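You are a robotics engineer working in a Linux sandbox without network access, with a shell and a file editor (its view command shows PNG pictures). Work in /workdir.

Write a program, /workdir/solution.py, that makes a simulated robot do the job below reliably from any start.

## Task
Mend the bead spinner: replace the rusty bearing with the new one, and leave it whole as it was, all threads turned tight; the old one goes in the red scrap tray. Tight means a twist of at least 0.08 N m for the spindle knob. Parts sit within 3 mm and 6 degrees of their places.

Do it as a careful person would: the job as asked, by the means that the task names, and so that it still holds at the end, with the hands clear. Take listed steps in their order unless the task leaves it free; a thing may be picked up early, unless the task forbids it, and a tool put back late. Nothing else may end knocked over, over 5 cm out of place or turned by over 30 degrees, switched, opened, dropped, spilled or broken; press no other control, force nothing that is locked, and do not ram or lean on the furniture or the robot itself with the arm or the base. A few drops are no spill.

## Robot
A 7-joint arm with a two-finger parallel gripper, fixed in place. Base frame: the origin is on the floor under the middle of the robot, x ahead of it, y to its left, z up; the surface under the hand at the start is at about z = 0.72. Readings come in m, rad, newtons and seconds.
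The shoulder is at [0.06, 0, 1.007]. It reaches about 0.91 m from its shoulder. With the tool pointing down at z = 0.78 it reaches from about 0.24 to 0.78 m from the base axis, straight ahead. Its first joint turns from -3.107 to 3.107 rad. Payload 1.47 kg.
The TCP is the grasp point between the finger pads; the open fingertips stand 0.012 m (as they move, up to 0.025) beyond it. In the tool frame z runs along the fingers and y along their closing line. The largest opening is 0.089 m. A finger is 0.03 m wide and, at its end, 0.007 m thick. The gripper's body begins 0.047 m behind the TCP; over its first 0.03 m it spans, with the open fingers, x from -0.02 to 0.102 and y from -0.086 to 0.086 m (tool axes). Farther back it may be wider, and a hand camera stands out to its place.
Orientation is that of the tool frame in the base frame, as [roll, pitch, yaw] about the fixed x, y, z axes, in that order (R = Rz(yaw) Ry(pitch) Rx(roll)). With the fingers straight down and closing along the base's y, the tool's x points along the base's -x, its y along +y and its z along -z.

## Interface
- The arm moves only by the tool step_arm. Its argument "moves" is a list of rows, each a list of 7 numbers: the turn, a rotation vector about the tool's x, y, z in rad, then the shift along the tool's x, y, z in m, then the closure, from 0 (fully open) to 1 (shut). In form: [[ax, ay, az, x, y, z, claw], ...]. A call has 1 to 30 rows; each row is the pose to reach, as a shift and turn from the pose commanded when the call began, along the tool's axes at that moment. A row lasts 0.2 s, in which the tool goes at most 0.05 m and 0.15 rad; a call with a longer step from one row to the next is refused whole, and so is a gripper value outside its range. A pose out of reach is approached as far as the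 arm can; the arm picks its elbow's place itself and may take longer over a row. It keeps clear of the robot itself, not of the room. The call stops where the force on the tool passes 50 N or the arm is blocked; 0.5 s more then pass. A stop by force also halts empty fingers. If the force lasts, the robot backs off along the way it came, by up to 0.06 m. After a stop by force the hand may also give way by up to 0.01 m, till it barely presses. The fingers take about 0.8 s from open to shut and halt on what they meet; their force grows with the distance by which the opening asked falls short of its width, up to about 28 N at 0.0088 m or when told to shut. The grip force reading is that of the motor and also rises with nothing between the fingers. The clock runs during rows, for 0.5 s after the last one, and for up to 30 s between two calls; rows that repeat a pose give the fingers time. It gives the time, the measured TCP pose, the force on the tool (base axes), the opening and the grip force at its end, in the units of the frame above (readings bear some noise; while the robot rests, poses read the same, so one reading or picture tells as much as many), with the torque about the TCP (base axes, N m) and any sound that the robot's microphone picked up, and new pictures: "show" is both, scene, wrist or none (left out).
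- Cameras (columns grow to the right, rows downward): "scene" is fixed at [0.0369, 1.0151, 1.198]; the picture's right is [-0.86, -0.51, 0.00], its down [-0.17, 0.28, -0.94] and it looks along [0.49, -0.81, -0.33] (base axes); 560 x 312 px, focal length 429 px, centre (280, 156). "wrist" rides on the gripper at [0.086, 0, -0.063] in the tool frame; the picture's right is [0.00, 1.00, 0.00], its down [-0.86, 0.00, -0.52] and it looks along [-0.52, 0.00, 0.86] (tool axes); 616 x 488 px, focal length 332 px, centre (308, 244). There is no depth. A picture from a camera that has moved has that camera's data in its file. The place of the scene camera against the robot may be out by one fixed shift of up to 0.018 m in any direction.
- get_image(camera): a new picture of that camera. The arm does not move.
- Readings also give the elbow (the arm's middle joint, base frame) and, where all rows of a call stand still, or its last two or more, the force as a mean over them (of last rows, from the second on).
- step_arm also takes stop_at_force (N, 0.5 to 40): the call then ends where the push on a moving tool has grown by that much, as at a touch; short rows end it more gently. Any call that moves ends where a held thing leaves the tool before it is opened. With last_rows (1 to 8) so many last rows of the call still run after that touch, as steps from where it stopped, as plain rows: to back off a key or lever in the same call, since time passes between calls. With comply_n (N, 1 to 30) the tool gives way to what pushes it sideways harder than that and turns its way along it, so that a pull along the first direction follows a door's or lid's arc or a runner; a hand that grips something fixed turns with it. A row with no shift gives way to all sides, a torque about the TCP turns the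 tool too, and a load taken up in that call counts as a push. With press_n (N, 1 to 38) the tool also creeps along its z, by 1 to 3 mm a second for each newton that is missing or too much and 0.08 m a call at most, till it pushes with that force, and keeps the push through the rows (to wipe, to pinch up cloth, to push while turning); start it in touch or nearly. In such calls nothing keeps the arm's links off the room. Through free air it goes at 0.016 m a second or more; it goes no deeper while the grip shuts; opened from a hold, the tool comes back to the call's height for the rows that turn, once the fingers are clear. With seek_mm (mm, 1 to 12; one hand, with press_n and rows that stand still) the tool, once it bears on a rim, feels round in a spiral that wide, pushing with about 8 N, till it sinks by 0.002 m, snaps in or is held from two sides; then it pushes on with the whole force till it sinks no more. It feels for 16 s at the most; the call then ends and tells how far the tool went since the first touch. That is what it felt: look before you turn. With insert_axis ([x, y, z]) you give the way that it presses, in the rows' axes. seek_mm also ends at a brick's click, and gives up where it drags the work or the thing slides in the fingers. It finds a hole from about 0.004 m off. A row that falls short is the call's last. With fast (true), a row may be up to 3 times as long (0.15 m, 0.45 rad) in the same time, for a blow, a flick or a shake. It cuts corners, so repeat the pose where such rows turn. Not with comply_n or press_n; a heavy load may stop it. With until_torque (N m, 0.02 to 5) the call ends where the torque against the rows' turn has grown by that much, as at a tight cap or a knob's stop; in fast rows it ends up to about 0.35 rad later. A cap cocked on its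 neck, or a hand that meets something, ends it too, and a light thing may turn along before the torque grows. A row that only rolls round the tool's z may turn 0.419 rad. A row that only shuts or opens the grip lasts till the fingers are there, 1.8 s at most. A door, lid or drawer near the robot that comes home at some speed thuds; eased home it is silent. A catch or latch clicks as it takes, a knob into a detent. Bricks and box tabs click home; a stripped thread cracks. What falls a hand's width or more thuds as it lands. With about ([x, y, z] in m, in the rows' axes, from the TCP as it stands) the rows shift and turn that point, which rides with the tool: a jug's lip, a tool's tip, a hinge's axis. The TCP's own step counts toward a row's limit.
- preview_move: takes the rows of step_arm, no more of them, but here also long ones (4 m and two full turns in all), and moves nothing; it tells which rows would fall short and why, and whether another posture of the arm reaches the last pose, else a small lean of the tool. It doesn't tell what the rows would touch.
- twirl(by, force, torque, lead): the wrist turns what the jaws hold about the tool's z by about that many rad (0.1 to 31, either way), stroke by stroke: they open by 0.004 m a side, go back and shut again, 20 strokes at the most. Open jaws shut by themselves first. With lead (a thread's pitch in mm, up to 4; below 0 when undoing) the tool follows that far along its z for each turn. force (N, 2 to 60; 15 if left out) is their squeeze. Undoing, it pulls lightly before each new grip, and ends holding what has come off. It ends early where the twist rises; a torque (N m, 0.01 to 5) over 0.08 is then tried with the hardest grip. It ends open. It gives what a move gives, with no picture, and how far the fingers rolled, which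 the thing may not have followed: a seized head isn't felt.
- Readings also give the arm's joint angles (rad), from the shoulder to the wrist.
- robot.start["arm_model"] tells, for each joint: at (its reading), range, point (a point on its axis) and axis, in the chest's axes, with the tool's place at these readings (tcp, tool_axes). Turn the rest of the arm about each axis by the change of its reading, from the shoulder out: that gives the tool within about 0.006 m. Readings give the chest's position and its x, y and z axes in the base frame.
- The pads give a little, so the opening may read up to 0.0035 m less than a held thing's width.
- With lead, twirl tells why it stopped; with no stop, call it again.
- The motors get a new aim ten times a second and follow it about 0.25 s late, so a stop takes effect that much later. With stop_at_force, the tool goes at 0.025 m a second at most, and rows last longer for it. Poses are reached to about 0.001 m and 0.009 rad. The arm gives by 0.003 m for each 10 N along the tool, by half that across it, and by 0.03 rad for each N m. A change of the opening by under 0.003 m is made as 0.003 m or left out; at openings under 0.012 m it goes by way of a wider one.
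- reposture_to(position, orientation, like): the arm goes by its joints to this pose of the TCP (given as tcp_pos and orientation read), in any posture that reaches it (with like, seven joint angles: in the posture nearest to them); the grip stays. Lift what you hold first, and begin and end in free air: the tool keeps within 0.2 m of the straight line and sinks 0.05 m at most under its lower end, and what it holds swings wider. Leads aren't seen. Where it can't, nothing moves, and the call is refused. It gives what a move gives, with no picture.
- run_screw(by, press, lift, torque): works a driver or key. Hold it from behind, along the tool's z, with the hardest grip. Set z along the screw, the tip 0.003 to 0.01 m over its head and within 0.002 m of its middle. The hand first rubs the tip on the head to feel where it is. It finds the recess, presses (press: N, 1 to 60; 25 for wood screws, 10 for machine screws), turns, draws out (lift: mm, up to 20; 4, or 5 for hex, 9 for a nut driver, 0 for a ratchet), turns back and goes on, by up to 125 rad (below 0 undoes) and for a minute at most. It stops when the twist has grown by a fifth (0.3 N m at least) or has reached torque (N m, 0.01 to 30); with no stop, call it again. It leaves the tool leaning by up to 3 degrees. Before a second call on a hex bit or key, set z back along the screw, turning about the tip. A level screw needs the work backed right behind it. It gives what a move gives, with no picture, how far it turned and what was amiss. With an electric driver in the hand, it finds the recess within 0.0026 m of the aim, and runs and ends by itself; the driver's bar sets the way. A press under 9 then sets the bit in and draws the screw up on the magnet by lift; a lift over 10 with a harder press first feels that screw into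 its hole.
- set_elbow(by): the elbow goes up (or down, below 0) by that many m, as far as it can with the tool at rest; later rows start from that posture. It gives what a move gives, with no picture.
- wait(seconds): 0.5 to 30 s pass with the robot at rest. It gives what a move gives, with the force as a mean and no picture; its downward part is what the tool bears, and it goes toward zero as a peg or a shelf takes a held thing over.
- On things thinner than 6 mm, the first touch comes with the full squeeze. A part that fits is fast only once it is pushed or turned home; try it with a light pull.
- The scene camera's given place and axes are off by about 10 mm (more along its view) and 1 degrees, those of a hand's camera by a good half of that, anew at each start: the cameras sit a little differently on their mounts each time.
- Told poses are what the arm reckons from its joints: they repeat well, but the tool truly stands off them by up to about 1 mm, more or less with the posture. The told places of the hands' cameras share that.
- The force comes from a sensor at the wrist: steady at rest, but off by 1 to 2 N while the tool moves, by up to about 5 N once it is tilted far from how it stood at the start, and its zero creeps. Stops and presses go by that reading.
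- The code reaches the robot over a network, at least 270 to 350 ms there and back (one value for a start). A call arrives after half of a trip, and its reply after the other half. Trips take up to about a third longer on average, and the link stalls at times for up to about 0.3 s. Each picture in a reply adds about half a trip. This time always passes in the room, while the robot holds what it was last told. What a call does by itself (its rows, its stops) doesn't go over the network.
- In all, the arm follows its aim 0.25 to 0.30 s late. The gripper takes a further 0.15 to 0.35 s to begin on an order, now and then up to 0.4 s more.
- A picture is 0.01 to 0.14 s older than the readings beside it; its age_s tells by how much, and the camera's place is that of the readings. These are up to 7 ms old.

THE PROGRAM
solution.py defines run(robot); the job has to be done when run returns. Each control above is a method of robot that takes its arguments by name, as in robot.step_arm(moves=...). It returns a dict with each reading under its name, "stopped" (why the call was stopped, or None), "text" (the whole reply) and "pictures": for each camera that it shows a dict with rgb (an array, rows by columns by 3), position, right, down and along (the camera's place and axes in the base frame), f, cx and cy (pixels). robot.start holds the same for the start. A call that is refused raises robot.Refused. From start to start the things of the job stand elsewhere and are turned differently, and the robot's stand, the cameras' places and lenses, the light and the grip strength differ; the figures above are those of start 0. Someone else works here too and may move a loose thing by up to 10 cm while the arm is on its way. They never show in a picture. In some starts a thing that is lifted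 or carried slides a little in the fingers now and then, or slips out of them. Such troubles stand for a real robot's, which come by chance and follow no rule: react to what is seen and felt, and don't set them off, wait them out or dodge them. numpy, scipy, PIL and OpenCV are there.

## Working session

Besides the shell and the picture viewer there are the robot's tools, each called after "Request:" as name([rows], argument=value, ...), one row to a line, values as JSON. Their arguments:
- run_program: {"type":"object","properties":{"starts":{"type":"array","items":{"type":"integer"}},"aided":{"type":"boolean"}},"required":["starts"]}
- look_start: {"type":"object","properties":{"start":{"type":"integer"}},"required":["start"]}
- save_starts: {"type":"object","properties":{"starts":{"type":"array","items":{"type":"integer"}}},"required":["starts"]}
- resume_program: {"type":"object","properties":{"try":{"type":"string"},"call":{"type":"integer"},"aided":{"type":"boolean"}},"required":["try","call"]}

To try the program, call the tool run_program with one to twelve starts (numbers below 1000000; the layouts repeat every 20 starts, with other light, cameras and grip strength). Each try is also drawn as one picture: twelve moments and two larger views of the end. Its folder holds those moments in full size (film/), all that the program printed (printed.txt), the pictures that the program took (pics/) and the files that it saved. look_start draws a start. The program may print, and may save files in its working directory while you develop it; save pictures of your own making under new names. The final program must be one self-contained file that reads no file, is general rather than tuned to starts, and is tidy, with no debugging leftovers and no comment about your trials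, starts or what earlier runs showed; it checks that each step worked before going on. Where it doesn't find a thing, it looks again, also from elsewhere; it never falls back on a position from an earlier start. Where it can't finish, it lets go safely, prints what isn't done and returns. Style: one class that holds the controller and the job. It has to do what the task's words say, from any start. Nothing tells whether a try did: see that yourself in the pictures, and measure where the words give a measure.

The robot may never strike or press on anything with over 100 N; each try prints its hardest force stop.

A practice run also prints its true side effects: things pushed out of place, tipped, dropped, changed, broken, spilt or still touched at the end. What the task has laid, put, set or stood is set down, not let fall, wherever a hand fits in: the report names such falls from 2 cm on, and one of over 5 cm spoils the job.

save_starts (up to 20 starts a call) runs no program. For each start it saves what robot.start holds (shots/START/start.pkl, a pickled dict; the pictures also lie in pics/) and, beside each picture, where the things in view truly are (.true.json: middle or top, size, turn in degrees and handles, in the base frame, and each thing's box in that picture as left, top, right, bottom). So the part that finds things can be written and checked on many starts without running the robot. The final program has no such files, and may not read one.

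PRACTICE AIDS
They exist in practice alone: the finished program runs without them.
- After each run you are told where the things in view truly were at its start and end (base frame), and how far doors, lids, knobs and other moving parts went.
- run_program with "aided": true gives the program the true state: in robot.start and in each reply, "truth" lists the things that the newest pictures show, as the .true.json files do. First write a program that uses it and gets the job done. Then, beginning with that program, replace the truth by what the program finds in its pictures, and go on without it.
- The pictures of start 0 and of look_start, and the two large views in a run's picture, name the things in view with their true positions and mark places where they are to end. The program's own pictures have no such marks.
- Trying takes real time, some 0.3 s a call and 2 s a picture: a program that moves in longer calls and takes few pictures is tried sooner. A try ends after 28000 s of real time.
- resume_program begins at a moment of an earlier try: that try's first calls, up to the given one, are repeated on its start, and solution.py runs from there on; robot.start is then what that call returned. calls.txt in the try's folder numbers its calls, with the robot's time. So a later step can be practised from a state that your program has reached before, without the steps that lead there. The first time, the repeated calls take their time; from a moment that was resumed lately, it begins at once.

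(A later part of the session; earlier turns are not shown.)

View /workdir/v/a.png

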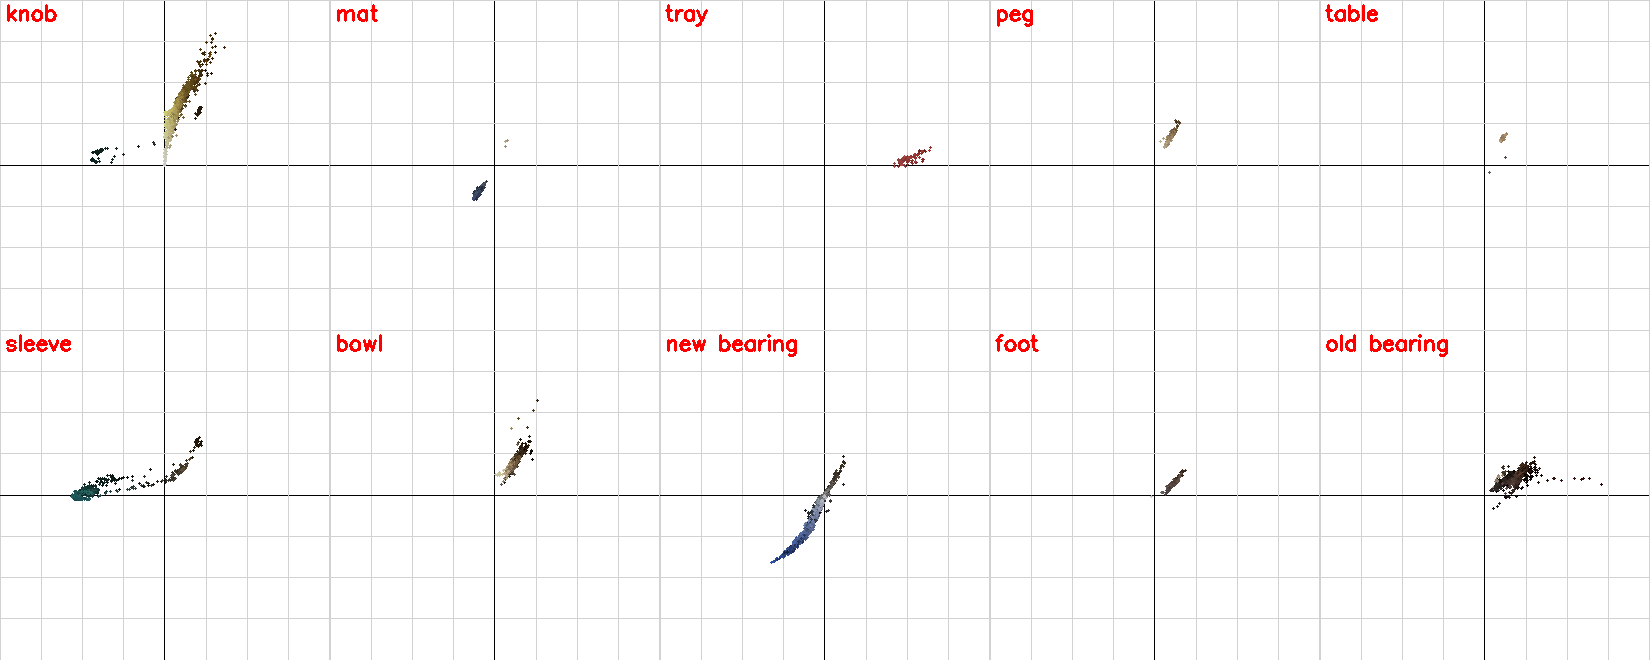

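```bash
cd /workdir && sed -n 1,330p main.py
```

```text
"""Mend the bead spinner: strip the spindle, swap the bearing, build it up again.

Every part is a solid of revolution and is located by fitting its outline to
colour edges in the hand camera, whose mount is calibrated on the board's pegs.
A part's place is the middle of its underside. Units are m, rad and N.
"""
import math
from types import SimpleNamespace as Record

import cv2
import numpy as np
from scipy.ndimage import gaussian_filter1d, map_coordinates
from scipy.optimize import least_squares
from scipy.spatial.transform import Rotation

UP = np.array([0.0, 0.0, 1.0])
SHOULDER = np.array([0.06, 0.0, 1.007])
TABLE = 0.72
OPENING = 0.0889
FINGERTIP = 0.025          # beyond the TCP, with the jaws nearly shut
WORK_YAW = -math.pi / 2    # the camera then looks along the board
LEAN = 0.56                # lets the spindle pass the palm while a bearing is held

BOARD_HEIGHT = 0.024
PEG_HEIGHT = 0.004
TRAY_FLOOR = 0.004
SPINDLE_HEIGHT = 0.124
THREAD_ANGLE = 12 * math.pi
THREAD_PITCH = 0.001
TIGHT = 0.08

# outline: (radius, height) pairs; colour: the map in which the outline stands out;
# width: where the jaws take it; seat: its height on the spindle;
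# hang: its underside from the TCP (towards the camera, down); lean: the hand's lean.
THINGS = {
    "peg": Record(outline=[(0.0078, 0.0)], colour="bright", radius=0.008, height=0.006),
    "foot": Record(outline=[(0.0551, 0.0), (0.0559, 0.007), (0.0559, 0.014), (0.0547, 0.0152)],
                   colour="warm", radius=0.056, height=0.016),
    "tray": Record(outline=[(0.01, 0.0), (0.01, 0.024)], corner=(0.0325, 0.045),
                   colour="red", radius=0.065, height=0.024),
    "knob": Record(outline=[(0.011, 0.0), (0.011, 0.012), (0.0075, 0.015), (0.003, 0.017)],
                   colour="warm", radius=0.011, height=0.017,
                   width=0.022, seat=0.114, hang=(0.0, 0.0265), lean=0.0, parking=(-0.005, 0.24)),
    "sleeve": Record(outline=[(0.008, 0.0), (0.009, 0.001), (0.009, 0.029), (0.008, 0.03)],
                     colour="green", radius=0.009, height=0.03,
                     width=0.018, seat=0.083, hang=(0.0, 0.035), lean=0.0, parking=(0.08, 0.24)),
    "bowl": Record(outline=[(0.025, 0.0), (0.0406, 0.003), (0.0468, 0.012), (0.0485, 0.024),
                            (0.0451, 0.031)],
                   colour="warm", radius=0.0485, height=0.042,
                   width=0.022, seat=0.041, hang=(0.0, 0.048), lean=0.0, parking=(0.03, 0.145)),
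    "old bearing": Record(outline=[(0.014, 0.0), (0.014, 0.011)],
                          colour="warm", radius=0.014, height=0.011,
                          width=0.028, seat=0.03, hang=(-0.003, 0.0277), lean=LEAN, parking=(-0.07, -0.05)),
    "new bearing": Record(outline=[(0.0112, 0.011)],
                          colour="blue", radius=0.014, height=0.011,
                          width=0.028, seat=0.03, hang=(-0.003, 0.0277), lean=LEAN, parking=(-0.07, -0.05)),
}


class SpinnerJob:
    """The arm's controller, the camera's geometry and the job itself."""

    def __init__(self, robot):
        self.robot = robot
        self.claw = 0.0
        self.eye = np.array([0.086, 0.0, -0.063])
        self.gaze = Rotation.from_euler("xyz", [-0.544, 0.0, math.pi / 2]).as_matrix()
        self.level = TABLE + BOARD_HEIGHT
        self.mat = None
        self.pegs = []
        self.places = {}
        self.stack = ["old bearing", "bowl", "sleeve", "knob"]
        self.undone = 0.0
        self.held = None
        self.hold = np.zeros(3)
        self.note(robot.start)

    # ------------------------------------------------------------------ arm

    def note(self, reply):
        self.reply = reply
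        self.pos = np.array(reply["tcp_pos"])
        self.rot = Rotation.from_euler("xyz", reply["orientation"]).as_matrix()
        self.width = reply["grip_width"]
        self.stopped = reply.get("stopped")

    @staticmethod
    def attitude(yaw, lean=0.0):
        """Fingers down, leaning so that the camera's side is the low one."""
        return Rotation.from_euler("yz", [-lean, yaw]).as_matrix() @ np.diag([-1.0, 1.0, -1.0])

    @staticmethod
    def bearing_of(point):
        return math.atan2(point[1] - SHOULDER[1], point[0] - SHOULDER[0])

    def send(self, rows, **guards):
        moves = [[float(v) for v in (*row, self.claw)] for row in rows]
        self.note(self.robot.step_arm(moves=moves, **guards))

    def move(self, pos, rot=None, step=0.04, rest=1, **guards):
        """Go straight to a pose; False if the arm was stopped on the way."""
        rot = self.rot if rot is None else rot
        for _ in range(12):
            shift = self.rot.T @ (pos - self.pos)
            turn = Rotation.from_matrix(self.rot.T @ rot).as_rotvec()
            count = math.ceil(max(np.linalg.norm(shift) / step, np.linalg.norm(turn) / 0.13, 1))
            rows = [np.r_[turn, shift] * k / count for k in range(1, min(count, 30 - rest) + 1)]
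            self.send(rows + rows[-1:] * rest, **guards)
            if self.stopped or len(rows) == count:
                break
        return not self.stopped

    def feel(self, pos, rot=None, force=5.0, step=0.004):
        """Creep to a pose; True if a touch, or the loss of the load, stopped the hand."""
        return not self.move(pos, rot, step=step, rest=0, stop_at_force=force)

    def roll(self, angle, step=0.35, **guards):
        count = max(1, math.ceil(abs(angle) / step))
        self.send([[0, 0, angle * k / count, 0, 0, 0] for k in range(1, count + 1)], **guards)

    def unwind(self):
        """Roll the wrist back to where it has the working yaw."""
        self.roll(self.bearing_of(self.pos) - math.pi - WORK_YAW - self.reply["joint angles"][6])

    def jaws(self, width):
        self.claw = 1.0 - width / OPENING
        self.send([np.zeros(6)])

    def holding(self, name):
        return self.claw == 1.0 and abs(self.width - THINGS[name].width) < 0.003

    def travel(self, pos, rot):
        """Go to a pose by way of a height at which hand and load clear the spinner."""
        if np.linalg.norm((pos - self.pos)[:2]) > 0.008 or np.trace(self.rot.T @ rot) < 2.99:
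            hang = max(0.03, -(self.rot @ self.hold)[2] if self.held else 0.0)
            safe = self.level + SPINDLE_HEIGHT + 0.018 + hang
            if self.pos[2] < safe - 0.004:
                self.move(np.r_[self.pos[:2], safe], step=0.02, rest=0)
            self.move(np.r_[pos[:2], max(pos[2], safe)], rot, step=0.03)
        if np.linalg.norm(pos - self.pos) > 0.0005:
            self.move(pos, rot, step=0.02)
        if np.linalg.norm(pos - self.pos) > 0.01:
            raise RuntimeError("the arm could not get to %s" % pos.round(3))

    def vantage(self, target, rot, distance):
        """Where the TCP is when the camera looks at the target from that far."""
        return target - rot @ (self.eye + self.gaze[:, 2] * distance)

    def clearance(self, pos, rot, ignore):
        """Least gap between the hand at this pose and the other things on the board."""
        body = [(x, y, -0.047) for x in np.linspace(-0.02, 0.11, 7) for y in np.linspace(-0.08, 0.08, 9)]
        fingers = [(x, y * side, z) for x in (-0.015, 0.015) for side in (-1, 1)
                   for y, z in ((0.0, 0.025), (0.035, 0.025), (0.045, -0.01))]
        points = pos + np.array(body + fingers) @ rot.T
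        solids = [(place, THINGS[name].radius, THINGS[name].height)
                  for name, place in self.places.items() if name != ignore]
        solids += [(peg, THINGS["peg"].radius, THINGS["peg"].height) for peg in self.pegs]
        if ignore not in self.stack:
            solids.append((self.places["foot"], 0.011, SPINDLE_HEIGHT + 0.007))
            if "bowl" in self.stack:
                solids.append((self.seat("bowl"), THINGS["bowl"].radius, THINGS["bowl"].height))
        return min(np.maximum(np.linalg.norm((points - place)[:, :2], axis=1) - radius,
                              points[:, 2] - place[2] - height).min()
                   for place, radius, height in solids)

    def grasp(self, name, place, rot):
        """Where the TCP is when it takes a part at that place."""
        ahead, down = THINGS[name].hang
        camera_side = np.cross(rot[:, 1], -UP)
        return place - ahead * camera_side + down * UP

    def best_attitude(self, name, place, ignore=None):
        """The hand's attitude for a part at that place: within reach and clear of the rest."""
        lean = THINGS[name].lean
        usual = self.bearing_of(place) - math.pi / 2 if lean else WORK_YAW

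        def merit(yaw):
            rot = self.attitude(yaw, lean)
            pos = self.grasp(name, place, rot)
            stretch = np.linalg.norm(pos - 0.247 * rot[:, 2] - SHOULDER)
            return (min(self.clearance(pos, rot, ignore or name), 0.012) - 0.002 * abs(yaw - usual)
                    - max(0.0, stretch - 0.67) - max(0.0, 0.3 - stretch))

        return self.attitude(max(usual + 0.2 * np.arange(-12, 8), key=merit), lean)

    # --------------------------------------------------------------- camera

    def look(self):
        return self.develop(self.robot.get_image(camera="wrist")["pictures"]["wrist"])

    def develop(self, picture):
        red, green, blue = np.moveaxis(picture["rgb"].astype(np.float32), 2, 0)
        maps = {"bright": red / 200,
                "warm": (red - blue) / (red + blue + 20),
                "blue": (blue - red) / 200,
                "green": (2 * green - red - blue) / (red + green + blue + 20),
                "red": (red - green) / (red + green + 20),
                "mat": (blue - green) / (blue + green + 20)}
        return Record(pos=self.pos, rot=self.rot, width=self.width, maps=maps, f=picture["f"],
                      middle=np.array([picture["cx"], picture["cy"]]) - 0.5,
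                      size=np.array(red.shape[::-1]), held=self.held, hold=self.hold)

    def project(self, view, points):
        local = ((points - view.pos) @ view.rot - self.eye) @ self.gaze
        return local[..., :2] / np.maximum(local[..., 2:], 1e-3) * view.f + view.middle

    def on_plane(self, view, pixels, height):
        flat = (pixels - view.middle) / view.f
        rays = np.c_[flat, np.ones(len(flat))] @ (view.rot @ self.gaze).T
        origin = view.pos + view.rot @ self.eye
        return origin + rays * (height - origin[2]) / np.minimum(rays[:, 2:], -0.05)

    @staticmethod
    def sample(image, pixels):
        return map_coordinates(image, [pixels[..., 1], pixels[..., 0]], order=1, mode="nearest")

    @staticmethod
    def revolve(outline):
        angles = np.linspace(0, 2 * math.pi, 72, endpoint=False)
        return np.concatenate([np.c_[r * np.cos(angles), r * np.sin(angles), np.full(72, z)]
                               for r, z in outline])

    def contour(self, view, points, origin, axes, count=None):
        """Evenly spaced points, in the solid's own frame, on its silhouette in the view."""
        pixels = self.project(view, origin + points @ axes.T)
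        ring = cv2.convexHull(pixels.astype(np.float32), returnPoints=False)[:, 0]
        ring = np.r_[ring, ring[0]]
        along = np.r_[0, np.cumsum(np.linalg.norm(np.diff(pixels[ring], axis=0), axis=1))]
        stops = np.linspace(0, along[-1], count or int(np.clip(along[-1] / 3, 32, 150)), endpoint=False)
        return np.stack([np.interp(stops, along, column) for column in points[ring].T], axis=1)

    def hand_covers(self, view):
        """Silhouettes of the fingers and of what they hold."""
        gap = view.width / 2
        finger = np.array([(x, y, z) for x in (-0.016, 0.016) for y, z in
                           ((gap, FINGERTIP), (gap + 0.011, FINGERTIP), (gap, -0.04), (gap + 0.03, -0.04))])
        solids = [view.pos + (finger * [1, side, 1]) @ view.rot.T for side in (-1, 1)]
        if view.held:
            part = THINGS[view.held]
            solids.append(view.pos + view.rot @ view.hold + self.revolve(
                [(part.radius + 0.002, z) for z in (0.0, part.height)]))
        return [cv2.convexHull(self.project(view, solid).astype(np.float32)) for solid in solids]

    def edges(self, view, solids, colour, pose, reach):
        """The strongest colour edge within reach of each visible point of the silhouette."""
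        origin, axes = pose
        rims = [self.contour(view, solid, origin, axes) for solid in solids]
        drawn = [self.project(view, origin + rim @ axes.T) for rim in rims]
        hand = self.hand_covers(view)
        kept = []
        for rim, pixels in zip(rims, drawn):
            covers = hand + [other.astype(np.float32) for other in drawn if other is not pixels]
            along = np.roll(pixels, -1, axis=0) - np.roll(pixels, 1, axis=0)
            along /= np.linalg.norm(along, axis=1, keepdims=True) + 1e-9
            free = np.array([all(cv2.pointPolygonTest(c, (float(x), float(y)), True) < -3 for c in covers)
                             for x, y in pixels])
            free &= (pixels > 4).all(axis=1) & (pixels < view.size - 5).all(axis=1)
            kept.append((rim[free], pixels[free], along[free]))
        points, pixels, along = map(np.concatenate, zip(*kept))
        outward = along[:, ::-1] * [1, -1]
        offsets = np.arange(-reach - 3, reach + 3.01, 0.5)
        lines = pixels[:, None] + outward[:, None] * offsets[:, None]
        profile = sum(self.sample(view.maps[colour], lines + k * along[:, None]) for k in (-1, 0, 1)) / 3
        fall = -2 * gaussian_filter1d(profile, 2, axis=1, order=1)
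        peak = fall[:, 6:-6].argmax(axis=1) + 6
        before, top, after = (fall[np.arange(len(peak)), peak + k] for k in (-1, 0, 1))
        nudge = np.clip(0.5 * (before - after) / np.minimum(before - 2 * top + after, -1e-9), -1, 1)
        return Record(points=points, outward=outward, weight=np.clip(top / 0.04, 0, 1),
                      pixels=pixels + outward * (offsets[peak] + nudge / 2)[:, None],
                      share=len(points) / sum(map(len, rims)))

    def fit(self, views, solids, colour, pose_of, guess, reach):
        """Refine pose parameters until the silhouette lies on the edges in all the views.

        The score is the share of the visible silhouette that has an edge under it."""
        values = np.r_[guess, 0.0]
        for window in (reach, max(reach / 2, 3), 2.5):
            found = [self.edges(view, solids, colour, pose_of(values[:-1]), window) for view in views]
            if min(edge.share for edge in found) < 0.25:
                return Record(values=values[:-1], score=0.0, swell=0.0)
            weight = np.concatenate([edge.weight for edge in found])

            def misfit(trial):
                origin, axes = pose_of(trial[:-1])
                return 1000 * trial[-1] + np.concatenate([
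                    ((self.project(view, origin + edge.points @ axes.T) - edge.pixels) * edge.outward).sum(1)
                    for view, edge in zip(views, found)])

            values = least_squares(lambda trial: np.r_[misfit(trial) * weight, 1000 * trial[-1]], values,
                                   loss="cauchy", f_scale=window / 4, x_scale=0.001, max_nfev=20).x
        score = np.mean((np.abs(misfit(values)) < 1.2) & (weight > 0.4))
        return Record(values=values[:-1], score=score, swell=1000 * values[-1])

    def solids_of(self, name):
        solids = [self.revolve(THINGS[name].outline)]
        if name == "foot" and "bowl" in self.stack:
            solids.append(self.revolve(THINGS["bowl"].outline) + THINGS["bowl"].seat * UP)
        return solids

    def spot(self, view, name, centre, span):
        """Places within span of the centre where that thing is seen, the best first."""
        thing, solids = THINGS[name], self.solids_of(name)
        cell = thing.radius / 8
        ticks = np.arange(-span, span + cell, cell)
        grid = centre + np.stack([*np.meshgrid(ticks, ticks), np.zeros((len(ticks),) * 2)], -1).reshape(-1, 3)
        pixels = self.project(view, grid)
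        grid = grid[(pixels > 0).all(axis=1) & (pixels < view.size).all(axis=1) & (self.inside_mat(grid) > 0)]
        rim = self.contour(view, np.concatenate(solids), centre, np.eye(3), 16)
        pixels = self.project(view, grid[:, None] + rim)
        middle = pixels.mean(axis=1, keepdims=True)
        image = cv2.GaussianBlur(view.maps[thing.colour], (0, 0), 1.0)
        inner, outer = (self.sample(image, middle + k * (pixels - middle)) for k in (0.82, 1.14))
        votes = np.tanh((inner - outer) / 0.2).mean(axis=1)
        finds = []
        while len(votes) and votes.max() > 0.15 and len(finds) < 4:
            best = votes.argmax()
            size = np.linalg.norm(pixels[best] - middle[best], axis=1).mean()
            find = self.fit([view], solids, thing.colour, lambda xy: (np.r_[xy, centre[2]], np.eye(3)),
                            grid[best, :2], max(3.0, 0.15 * size))
            find.place = np.r_[find.values, centre[2]]
            find.good = find.score > 0.6 and abs(find.swell) < 0.7 + 0.05 * size
            finds.append(find)
            votes[np.linalg.norm(grid - grid[best], axis=1) < 1.5 * thing.radius] = 0.0
        return [find.place for find in sorted(finds, key=lambda find: -find.score) if find.good]

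    def patch(self, view, colour, threshold, height):
        """The rectangle round the largest area of a colour, on the plane at that height."""
        mask = (cv2.GaussianBlur(view.maps[colour], (0, 0), 2) > threshold).astype(np.uint8)
        outlines = cv2.findContours(mask, cv2.RETR_EXTERNAL, cv2.CHAIN_APPROX_SIMPLE)[0]
        if not outlines:
```

```bash
cd /workdir && sed -n 330,760p main.py
```

```text
        if not outlines:
            return None
        corners = self.on_plane(view, max(outlines, key=cv2.contourArea)[:, 0].astype(float), height)
        middle, sides, degrees = cv2.minAreaRect(corners[:, :2].astype(np.float32))
        return Record(middle=np.r_[middle, self.level], sides=np.sort(sides),
                      heading=math.radians(degrees + 90 * (sides[0] > sides[1])))

    # -------------------------------------------------------------- finding

    def overview(self, centre):
        """A picture of the whole board, from a posture with the elbow up."""
        rot = self.attitude(0.0, -0.35)
        pos = self.vantage(centre, rot, 0.44)
        if self.pos[2] < pos[2] - 0.08:
            self.move(np.r_[self.pos[:2], pos[2] - 0.03], step=0.03)
        if not self.held:
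            self.claw, heading = 0.0, self.bearing_of(pos)
            try:
                self.note(self.robot.reposture_to(
                    position=pos.tolist(), orientation=Rotation.from_matrix(rot).as_euler("xyz").tolist(),
                    like=[heading, 0.1, 0.0, 1.5, 0.0, 1.8, heading - math.pi]))
            except self.robot.Refused:
                self.unwind()
        self.move(pos, rot, step=0.03, rest=3)
        return self.look()

    def mat_in(self, view):
        bluest = np.percentile(cv2.GaussianBlur(view.maps["mat"], (0, 0), 2), 96)
        mat = self.patch(view, "mat", bluest - 0.09, self.level)
        return mat if mat and 0.08 < mat.sides[0] and mat.sides[1] < 0.8 else None

    def find_board(self):
        """Look round until the mat lies in the middle of an overview that shows its pegs."""
        mat = self.mat_in(self.develop(self.robot.start["pictures"]["wrist"]))
        sweep = [np.array([0.48 * math.cos(a), 0.48 * math.sin(a), self.level]) for a in (0.0, 0.7, -0.7)]
        for centre in ([mat.middle] if mat else []) + sweep:
            for _ in range(3):
                if not 0.3 < np.linalg.norm(centre[:2]) < 0.75:
                    break
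                view = self.overview(centre)
                self.mat = self.mat_in(view)
                if not self.mat:
                    break
                if np.linalg.norm(self.mat.middle - centre) < 0.05:
                    wood = cv2.GaussianBlur(view.maps["warm"], (0, 0), 3)
                    self.pegs = sorted(self.spot(view, "peg", centre + PEG_HEIGHT * UP, 0.33),
                                       key=lambda peg: -self.sample(wood, self.project(view, peg[None]))[0])[:2]
                    if len(self.pegs) == 2:
                        return view
                centre = self.mat.middle
        raise RuntimeError("the board with its pegs was not found")

    def inside_mat(self, points):
        """How far points lie inside the mat's edge."""
        local = (points - self.mat.middle) @ Rotation.from_euler("z", self.mat.heading).as_matrix()
        return (self.mat.sides / 2 - np.abs(local[..., :2])).min(axis=-1)

    def calibrate(self, view):
        """Solve the camera's mount and the pegs' places from views all round the pegs."""
        eye, gaze = self.eye, self.gaze
        sightings = [(view, k, self.project(view, peg)) for k, peg in enumerate(self.pegs)]
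        start = np.r_[np.zeros(6), np.ravel(self.pegs)]

        felt = []

        def misfit(values):
            self.eye = eye + values[:3]
            self.gaze = gaze @ Rotation.from_rotvec(values[3:6]).as_matrix()
            self.pegs = list(values[6:].reshape(-1, 3))
            return np.concatenate([self.project(seen, self.pegs[k]) - pixel for seen, k, pixel in sightings]
                                  + [values[:3] / 0.015, values[3:6] / 0.025, (values - start)[6:] / 0.1]
                                  + [(values[8::3] - PEG_HEIGHT - level) / 0.0002 for level in felt])

        for yaw, lean, distance in ((-0.3, -0.2, 0.3), (-1.57, -0.45, 0.19), (-1.57, 0.0, 0.22),
                                    (-2.9, 0.0, 0.23), (-2.2, 0.15, 0.32), (-1.57, 0.3, 0.26)):
            rot = self.attitude(yaw, lean)
            self.move(self.vantage(np.mean(self.pegs, axis=0), rot, distance), rot, rest=2)
            view = self.look()
            for k, peg in enumerate(self.pegs):
                sightings += [(view, k, self.project(view, place))
                              for place in self.spot(view, "peg", peg, 0.025)[:1]]
            error = misfit(least_squares(misfit, start, x_scale=0.01, loss="soft_l1").x)
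        if len(sightings) < 11 or np.sqrt(np.mean(error ** 2)) > 1.2:
            return False
        felt += self.touch_mat(np.mean(self.pegs, axis=0) - PEG_HEIGHT * UP)
        misfit(least_squares(misfit, start, x_scale=0.01).x)
        self.level = np.mean(self.pegs, axis=0)[2] - PEG_HEIGHT
        return True

    def touch_mat(self, spot):
        """The mat's height as the shut fingertips feel it, in a list that is empty if they don't."""
        self.claw, rot = 1.0 - 0.016 / OPENING, self.attitude(WORK_YAW)
        self.travel(spot + (FINGERTIP + 0.008) * UP, rot)
        touched = self.feel(spot + (FINGERTIP - 0.006) * UP, rot, force=3.0, step=0.001)
        level = self.pos[2] - FINGERTIP
        self.move(self.pos + 0.05 * UP, step=0.02)
        return [level] if touched and abs(level - spot[2]) < 0.004 else []

    def survey(self):
        for _ in range(3):
            if self.calibrate(self.find_board()):
                break
        else:
            raise RuntimeError("the camera could not be calibrated")
        self.mat = self.mat_in(self.overview(self.mat.middle)) or self.mat
        self.search("foot", "tray", "new bearing")

    def tray_in(self, view):
        tray = THINGS["tray"]
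        patch = self.patch(view, tray.colour, 0.33, self.level + tray.height / 2)
        if not patch or patch.sides[0] < 0.05:
            return None
        box = np.concatenate([self.revolve(tray.outline)[::3] + [x, y, 0.0]
                              for x in (-tray.corner[0], tray.corner[0]) for y in (-tray.corner[1], tray.corner[1])])
        find = self.fit([view], [box], tray.colour,
                        lambda v: (np.r_[v[:2], self.level], Rotation.from_euler("z", v[2]).as_matrix()),
                        [*patch.middle[:2], patch.heading], 10)
        return np.r_[find.values[:2], self.level] if find.score > 0.5 else None

    def detect(self, view, name, centre, span):
        """Where the view shows that thing within span of the centre, or None."""
        if name == "tray":
            return self.tray_in(view)
        for place in self.spot(view, name, centre, span):
            if name == "new bearing" or all(np.linalg.norm((place - peg)[:2]) > 0.008 for peg in self.pegs):
                return place
        return None

    def search(self, *names):
        """Look for things over the whole board, from several sides if need be."""
        missing = list(names)
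        middle = np.r_[self.mat.middle[:2], self.level]
        for shift in ((0.0, 0.0), (0.0, 0.15), (0.0, -0.15), (0.1, 0.0)):
            view = self.overview(middle + np.r_[shift, 0.0])
            for name in list(missing):
                place = self.detect(view, name, middle, 0.33)
                if place is not None:
                    self.places[name] = place
                    missing.remove(name)
            if not missing:
                return
        raise RuntimeError("could not find the " + " or the ".join(missing))

    def close_in(self, name, pose_for):
        """Go to pose_for(its place) and look, until the thing is where it was expected."""
        for _ in range(6):
            expected = self.places[name]
            self.travel(*pose_for(expected))
            view = self.look()
            place = self.detect(view, name, expected, 0.01)
            if place is None:
                place = self.detect(view, name, expected, 0.12)
            if place is None:
                self.search(name)
                continue
            self.places[name] = place
            if np.linalg.norm(place - expected) < 0.006:
                return view
        raise RuntimeError("could not get a steady sight of the " + name)

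    def seat(self, name):
        """Where a part is when it is on the spindle."""
        risen = min(self.undone, THREAD_ANGLE) / (2 * math.pi) * THREAD_PITCH if name == "knob" else 0.0
        return self.places["foot"] + (THINGS[name].seat + risen) * UP

    def rest_height(self, name, views):
        """Settle from two views whether a part stands on the mat or on a peg."""
        find = self.fit(views, self.solids_of(name), THINGS[name].colour,
                        lambda place: (place, np.eye(3)), self.places[name], 8)
        raised = find.values[2] - self.level > PEG_HEIGHT / 2
        return find.score > 0.5, self.level + PEG_HEIGHT * raised

    # ------------------------------------------------------------- handling

    def clamp(self, name, place, rot):
        """Come down round a part with open jaws and shut them; True if it is held."""
        pos = self.grasp(name, place, rot)
        pos[2] = max(pos[2], self.level + 0.001 + (FINGERTIP * -rot[2, 2] + 0.015 * abs(rot[2, 0])))
        self.move(np.r_[pos[:2], self.pos[2]], rot)
        touched = self.feel(pos + 0.006 * UP, rot) or self.feel(pos, rot, step=0.002)
        if not touched or self.pos[2] < pos[2] + 0.003:
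            self.jaws(0.0)
            if self.holding(name):
                self.held = name
                self.hold = self.rot.T @ (place - self.pos) * [1, 0, 1]
                return True
        self.release(name)
        return False

    def release(self, name, rise=0.04):
        self.jaws(THINGS[name].width + 0.01)
        self.held = None
        self.move(self.pos + rise * UP, step=0.015)

    def over_spindle(self, name):
        """Locate the spindle with the open hand over it; the part's place and the hand's attitude."""
        self.claw = 1.0 - (THINGS[name].width + 0.018) / OPENING

        def pose_for(foot):
            rot = self.best_attitude(name, foot + THINGS[name].seat * UP, ignore=name)
            return self.grasp(name, foot + (SPINDLE_HEIGHT + 0.02) * UP, rot), rot

        self.close_in("foot", pose_for)
        return self.seat(name), pose_for(self.places["foot"])[1]

    def unscrew(self):
        """Turn the knob until it is off its thread; True if it is then in the hand."""
        for _ in range(8):
            if not self.clamp("knob", *self.over_spindle("knob")):
                return False
            if self.undone > THREAD_ANGLE and self.comes_free():
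                return True
            self.twirl(-min(max(THREAD_ANGLE + 4.0 - self.undone, 3.0), 31.0), force=20)
            if self.holding("knob"):
                self.undone = max(self.undone, THREAD_ANGLE + 1.0)
                return True
            self.release("knob", 0.03)
            self.unwind()
        raise RuntimeError("the knob does not come off")

    def twirl(self, by, **options):
        self.note(self.robot.twirl(by=by, lead=math.copysign(1000 * THREAD_PITCH, by), **options))
        self.undone = max(self.undone - math.copysign(self.reply["fingers rolled"], by), 0.0)

    def comes_free(self):
        """Try the held part with a light pull, and go back if it is fast."""
        start, load = self.pos, self.reply["ft_force"][2]
        for _ in range(2):
            self.move(self.pos + 0.0015 * UP, step=0.001, rest=3)
            if load - self.reply["ft_force"][2] > 2.5:
                self.move(start - 0.001 * UP, step=0.001)
                return False
        return True

    def draw_off(self, name):
        """Take the top part off the spindle; True if it is then in the hand."""
        if not (self.unscrew() if name == "knob" else self.clamp(name, *self.over_spindle(name))):
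            return False
        rise = self.level + SPINDLE_HEIGHT + 0.018 - (self.pos + self.rot @ self.hold)[2]
        stuck = self.feel(self.pos + rise * UP, force=10.0, step=0.005)
        if stuck or not self.holding(name):
            self.release(name)
            self.unwind()
            return False
        if name == "knob":
            self.unwind()
        self.stack.remove(name)
        self.places[name] = self.places["foot"]
        return True

    def pick_up(self, name):
        """Take a part from the board; True if it is then in the hand."""
        self.claw = 1.0 - (THINGS[name].width + 0.018) / OPENING

        def pose_for(place):
            rot = self.best_attitude(name, place)
            return self.grasp(name, place, rot) + 0.055 * UP, rot

        views = []
        if THINGS[name].lean:
            steep = self.attitude(WORK_YAW, -0.4)
            views.append(self.close_in(name, lambda place: (self.vantage(place, steep, 0.22), steep)))
        views.append(self.close_in(name, pose_for))
        if THINGS[name].lean:
            agree, height = self.rest_height(name, views)
            place = self.detect(views[-1], name, np.r_[self.places[name][:2], height], 0.012)
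            if not agree or place is None:
                return False
            self.places[name] = place
        if not self.clamp(name, self.places[name], pose_for(self.places[name])[1]):
            return False
        self.move(self.pos + 0.012 * UP, step=0.003)
        return self.holding(name)

    def lower(self, name, place, rot):
        """Stand the held part at a place and let go; True if it was still in the hand."""
        pos = place - rot @ self.hold
        self.travel(pos + 0.03 * UP, rot)
        if not self.feel(pos + 0.005 * UP, rot, force=4.0):
            self.feel(pos - 0.008 * UP, rot, force=3.0, step=0.0015)
        if not self.holding(name):
            self.release(name)
            return False
        self.places[name] = np.r_[(self.pos + self.rot @ self.hold)[:2], place[2]]
        self.release(name)
        return True

    def park(self, name):
        """Stand the held part on a free spot of the mat, on the side away from the tray."""
        middle, radius = np.r_[self.mat.middle[:2], self.level], THINGS[name].radius
        across, along = Rotation.from_euler("z", self.mat.heading).as_matrix().T[:2]
        across, along = across * np.sign(across @ middle), along * np.sign(along @ (middle - self.places["tray"]))
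        aim = middle + THINGS[name].parking @ np.array([across, along])
        rot = self.attitude(WORK_YAW, THINGS[name].lean)
        others = [(place, THINGS[other].radius + 0.02) for other, place in self.places.items() if other != name]
        others += [(peg, THINGS["peg"].radius) for peg in self.pegs]

        def merit(spot):
            room = min(np.linalg.norm((spot - place)[:2]) - size for place, size in others)
            room = min(room, self.inside_mat(spot)) - radius
            gap = self.clearance(self.grasp(name, spot, rot), rot, name)
            return (min(room, 0.025) + min(gap, 0.012) - 0.1 * np.linalg.norm(spot - aim)
                    - max(0.0, 0.36 - np.linalg.norm(spot[:2])))

        ticks = np.arange(-0.3, 0.31, 0.015)
        spots = [aim + [x, y, 0.0] for x in ticks for y in ticks]
        return self.lower(name, max((spot for spot in spots if self.inside_mat(spot) > radius), key=merit), rot)

    def discard(self, name):
        """Stand the held part in the middle of the tray."""
        def attitude(tray):
            return self.best_attitude(name, tray + TRAY_FLOOR * UP, ignore="tray")

        def pose_for(tray):
            rot = attitude(tray) @ Rotation.from_euler("y", LEAN - 0.15).as_matrix()
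            return self.vantage(tray, rot, 0.28) - 0.05 * rot[:, 0], rot

        self.close_in("tray", pose_for)
        if not self.lower(name, self.places["tray"] + TRAY_FLOOR * UP, attitude(self.places["tray"])):
            return False
        self.close_in("tray", pose_for)
        return True

    def thread_on(self, name):
        """Slide the held part down the spindle; True once it bears on its seat."""
        rest = self.seat(name)[2] - self.level

        def pose_for(foot):
            rot = self.best_attitude(name, foot + rest * UP)
            return foot + (SPINDLE_HEIGHT + 0.018) * UP - rot @ self.hold, rot

        self.places.pop(name)
        for offset in [0j] + [r * 1j ** k for r in (0.0015, 0.003) for k in (1, 3, 0, 2)]:
            self.close_in("foot", pose_for)
            if not self.holding(name):
                break
            hover, rot = pose_for(self.places["foot"] + [offset.real, offset.imag, 0.0])
            end = hover - (SPINDLE_HEIGHT + 0.018 - rest) * UP
            self.move(hover - 0.004 * UP, rot)
            self.move(hover - 0.012 * UP, rot, step=0.004)
            if not (name != "knob" and self.feel(end + 0.005 * UP, rot, force=6.0)):
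                self.feel(end - 0.005 * UP, rot, force=4.0, step=0.0015)
            if not self.holding(name):
                break
            if self.pos[2] < end[2] + 0.002:
                self.stack.append(name)
                return True
            self.move(np.r_[self.pos[:2], hover[2]], step=0.006)
        self.places[name] = self.places["foot"]
        if self.holding(name):
            self.park(name)
        else:
            self.release(name)
        return False

    def fit_part(self, name):
        if not self.thread_on(name):
            return False
        self.release(name, self.level + SPINDLE_HEIGHT + 0.045 - self.pos[2])
        return True

    def screw_on(self, name):
        """Set the knob on its thread and turn it home; True once it is tight."""
        if not self.thread_on(name):
            return False
        self.undone = THREAD_ANGLE
        for _ in range(6):
            self.twirl(31.0, force=15, torque=1.5 * TIGHT)
            home = bool(self.stopped)
            self.release(name, 0.03)
            self.unwind()
            if not self.clamp(name, *self.over_spindle(name)):
                return False
            if home and self.tighten():
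                self.release(name)
                return True
        raise RuntimeError("the knob does not turn tight")

    def tighten(self):
        """Turn the held knob in small steps; True once its twist is well over the measure."""
        slack = self.reply["torque"][2]
        for _ in range(20):
            self.roll(0.04)
            if self.reply["torque"][2] - slack > 2 * TIGHT:
                return True
        return self.reply["torque"][2] - slack > 1.4 * TIGHT

    # ------------------------------------------------------------------ job

    def transfer(self, name, put):
        """Take a part from wherever it is and put it; begin again after any mishap."""
        for _ in range(6):
            if (self.draw_off(name) if name in self.stack else self.pick_up(name)) and put(name):
                return
        raise RuntimeError("the %s could not be handled" % name)

    def withdraw(self):
        """Set down whatever is in the hand and lift the hand clear."""
        if self.held:
            if self.held not in self.stack:
                self.feel(np.r_[self.pos[:2], self.level], force=4.0)
            self.release(self.held)
        self.move(np.r_[self.pos[:2], max(self.pos[2], self.level + 0.26)], step=0.02)

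    def run(self):
        steps = [("find the spinner, the tray and the new bearing", self.survey, ()),
                 ("take the knob off", self.transfer, ("knob", self.park)),
                 ("take the sleeve off", self.transfer, ("sleeve", self.park)),
                 ("take the bowl off", self.transfer, ("bowl", self.park)),
                 ("put the rusty bearing in the tray", self.transfer, ("old bearing", self.discard)),
                 ("fit the new bearing", self.transfer, ("new bearing", self.fit_part)),
                 ("put the bowl back", self.transfer, ("bowl", self.fit_part)),
                 ("put the sleeve back", self.transfer, ("sleeve", self.fit_part)),
                 ("screw the knob tight", self.transfer, ("knob", self.screw_on))]
        for done, (_, step, arguments) in enumerate(steps):
            try:
                step(*arguments)
            except (RuntimeError, self.robot.Refused) as trouble:
                print("Stopped: %s. Not done: %s." % (trouble, "; ".join(s[0] for s in steps[done:])))
                break
        else:
            print("The spinner is mended.")
        self.withdraw()


def run(robot):
    SpinnerJob(robot).run()
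```

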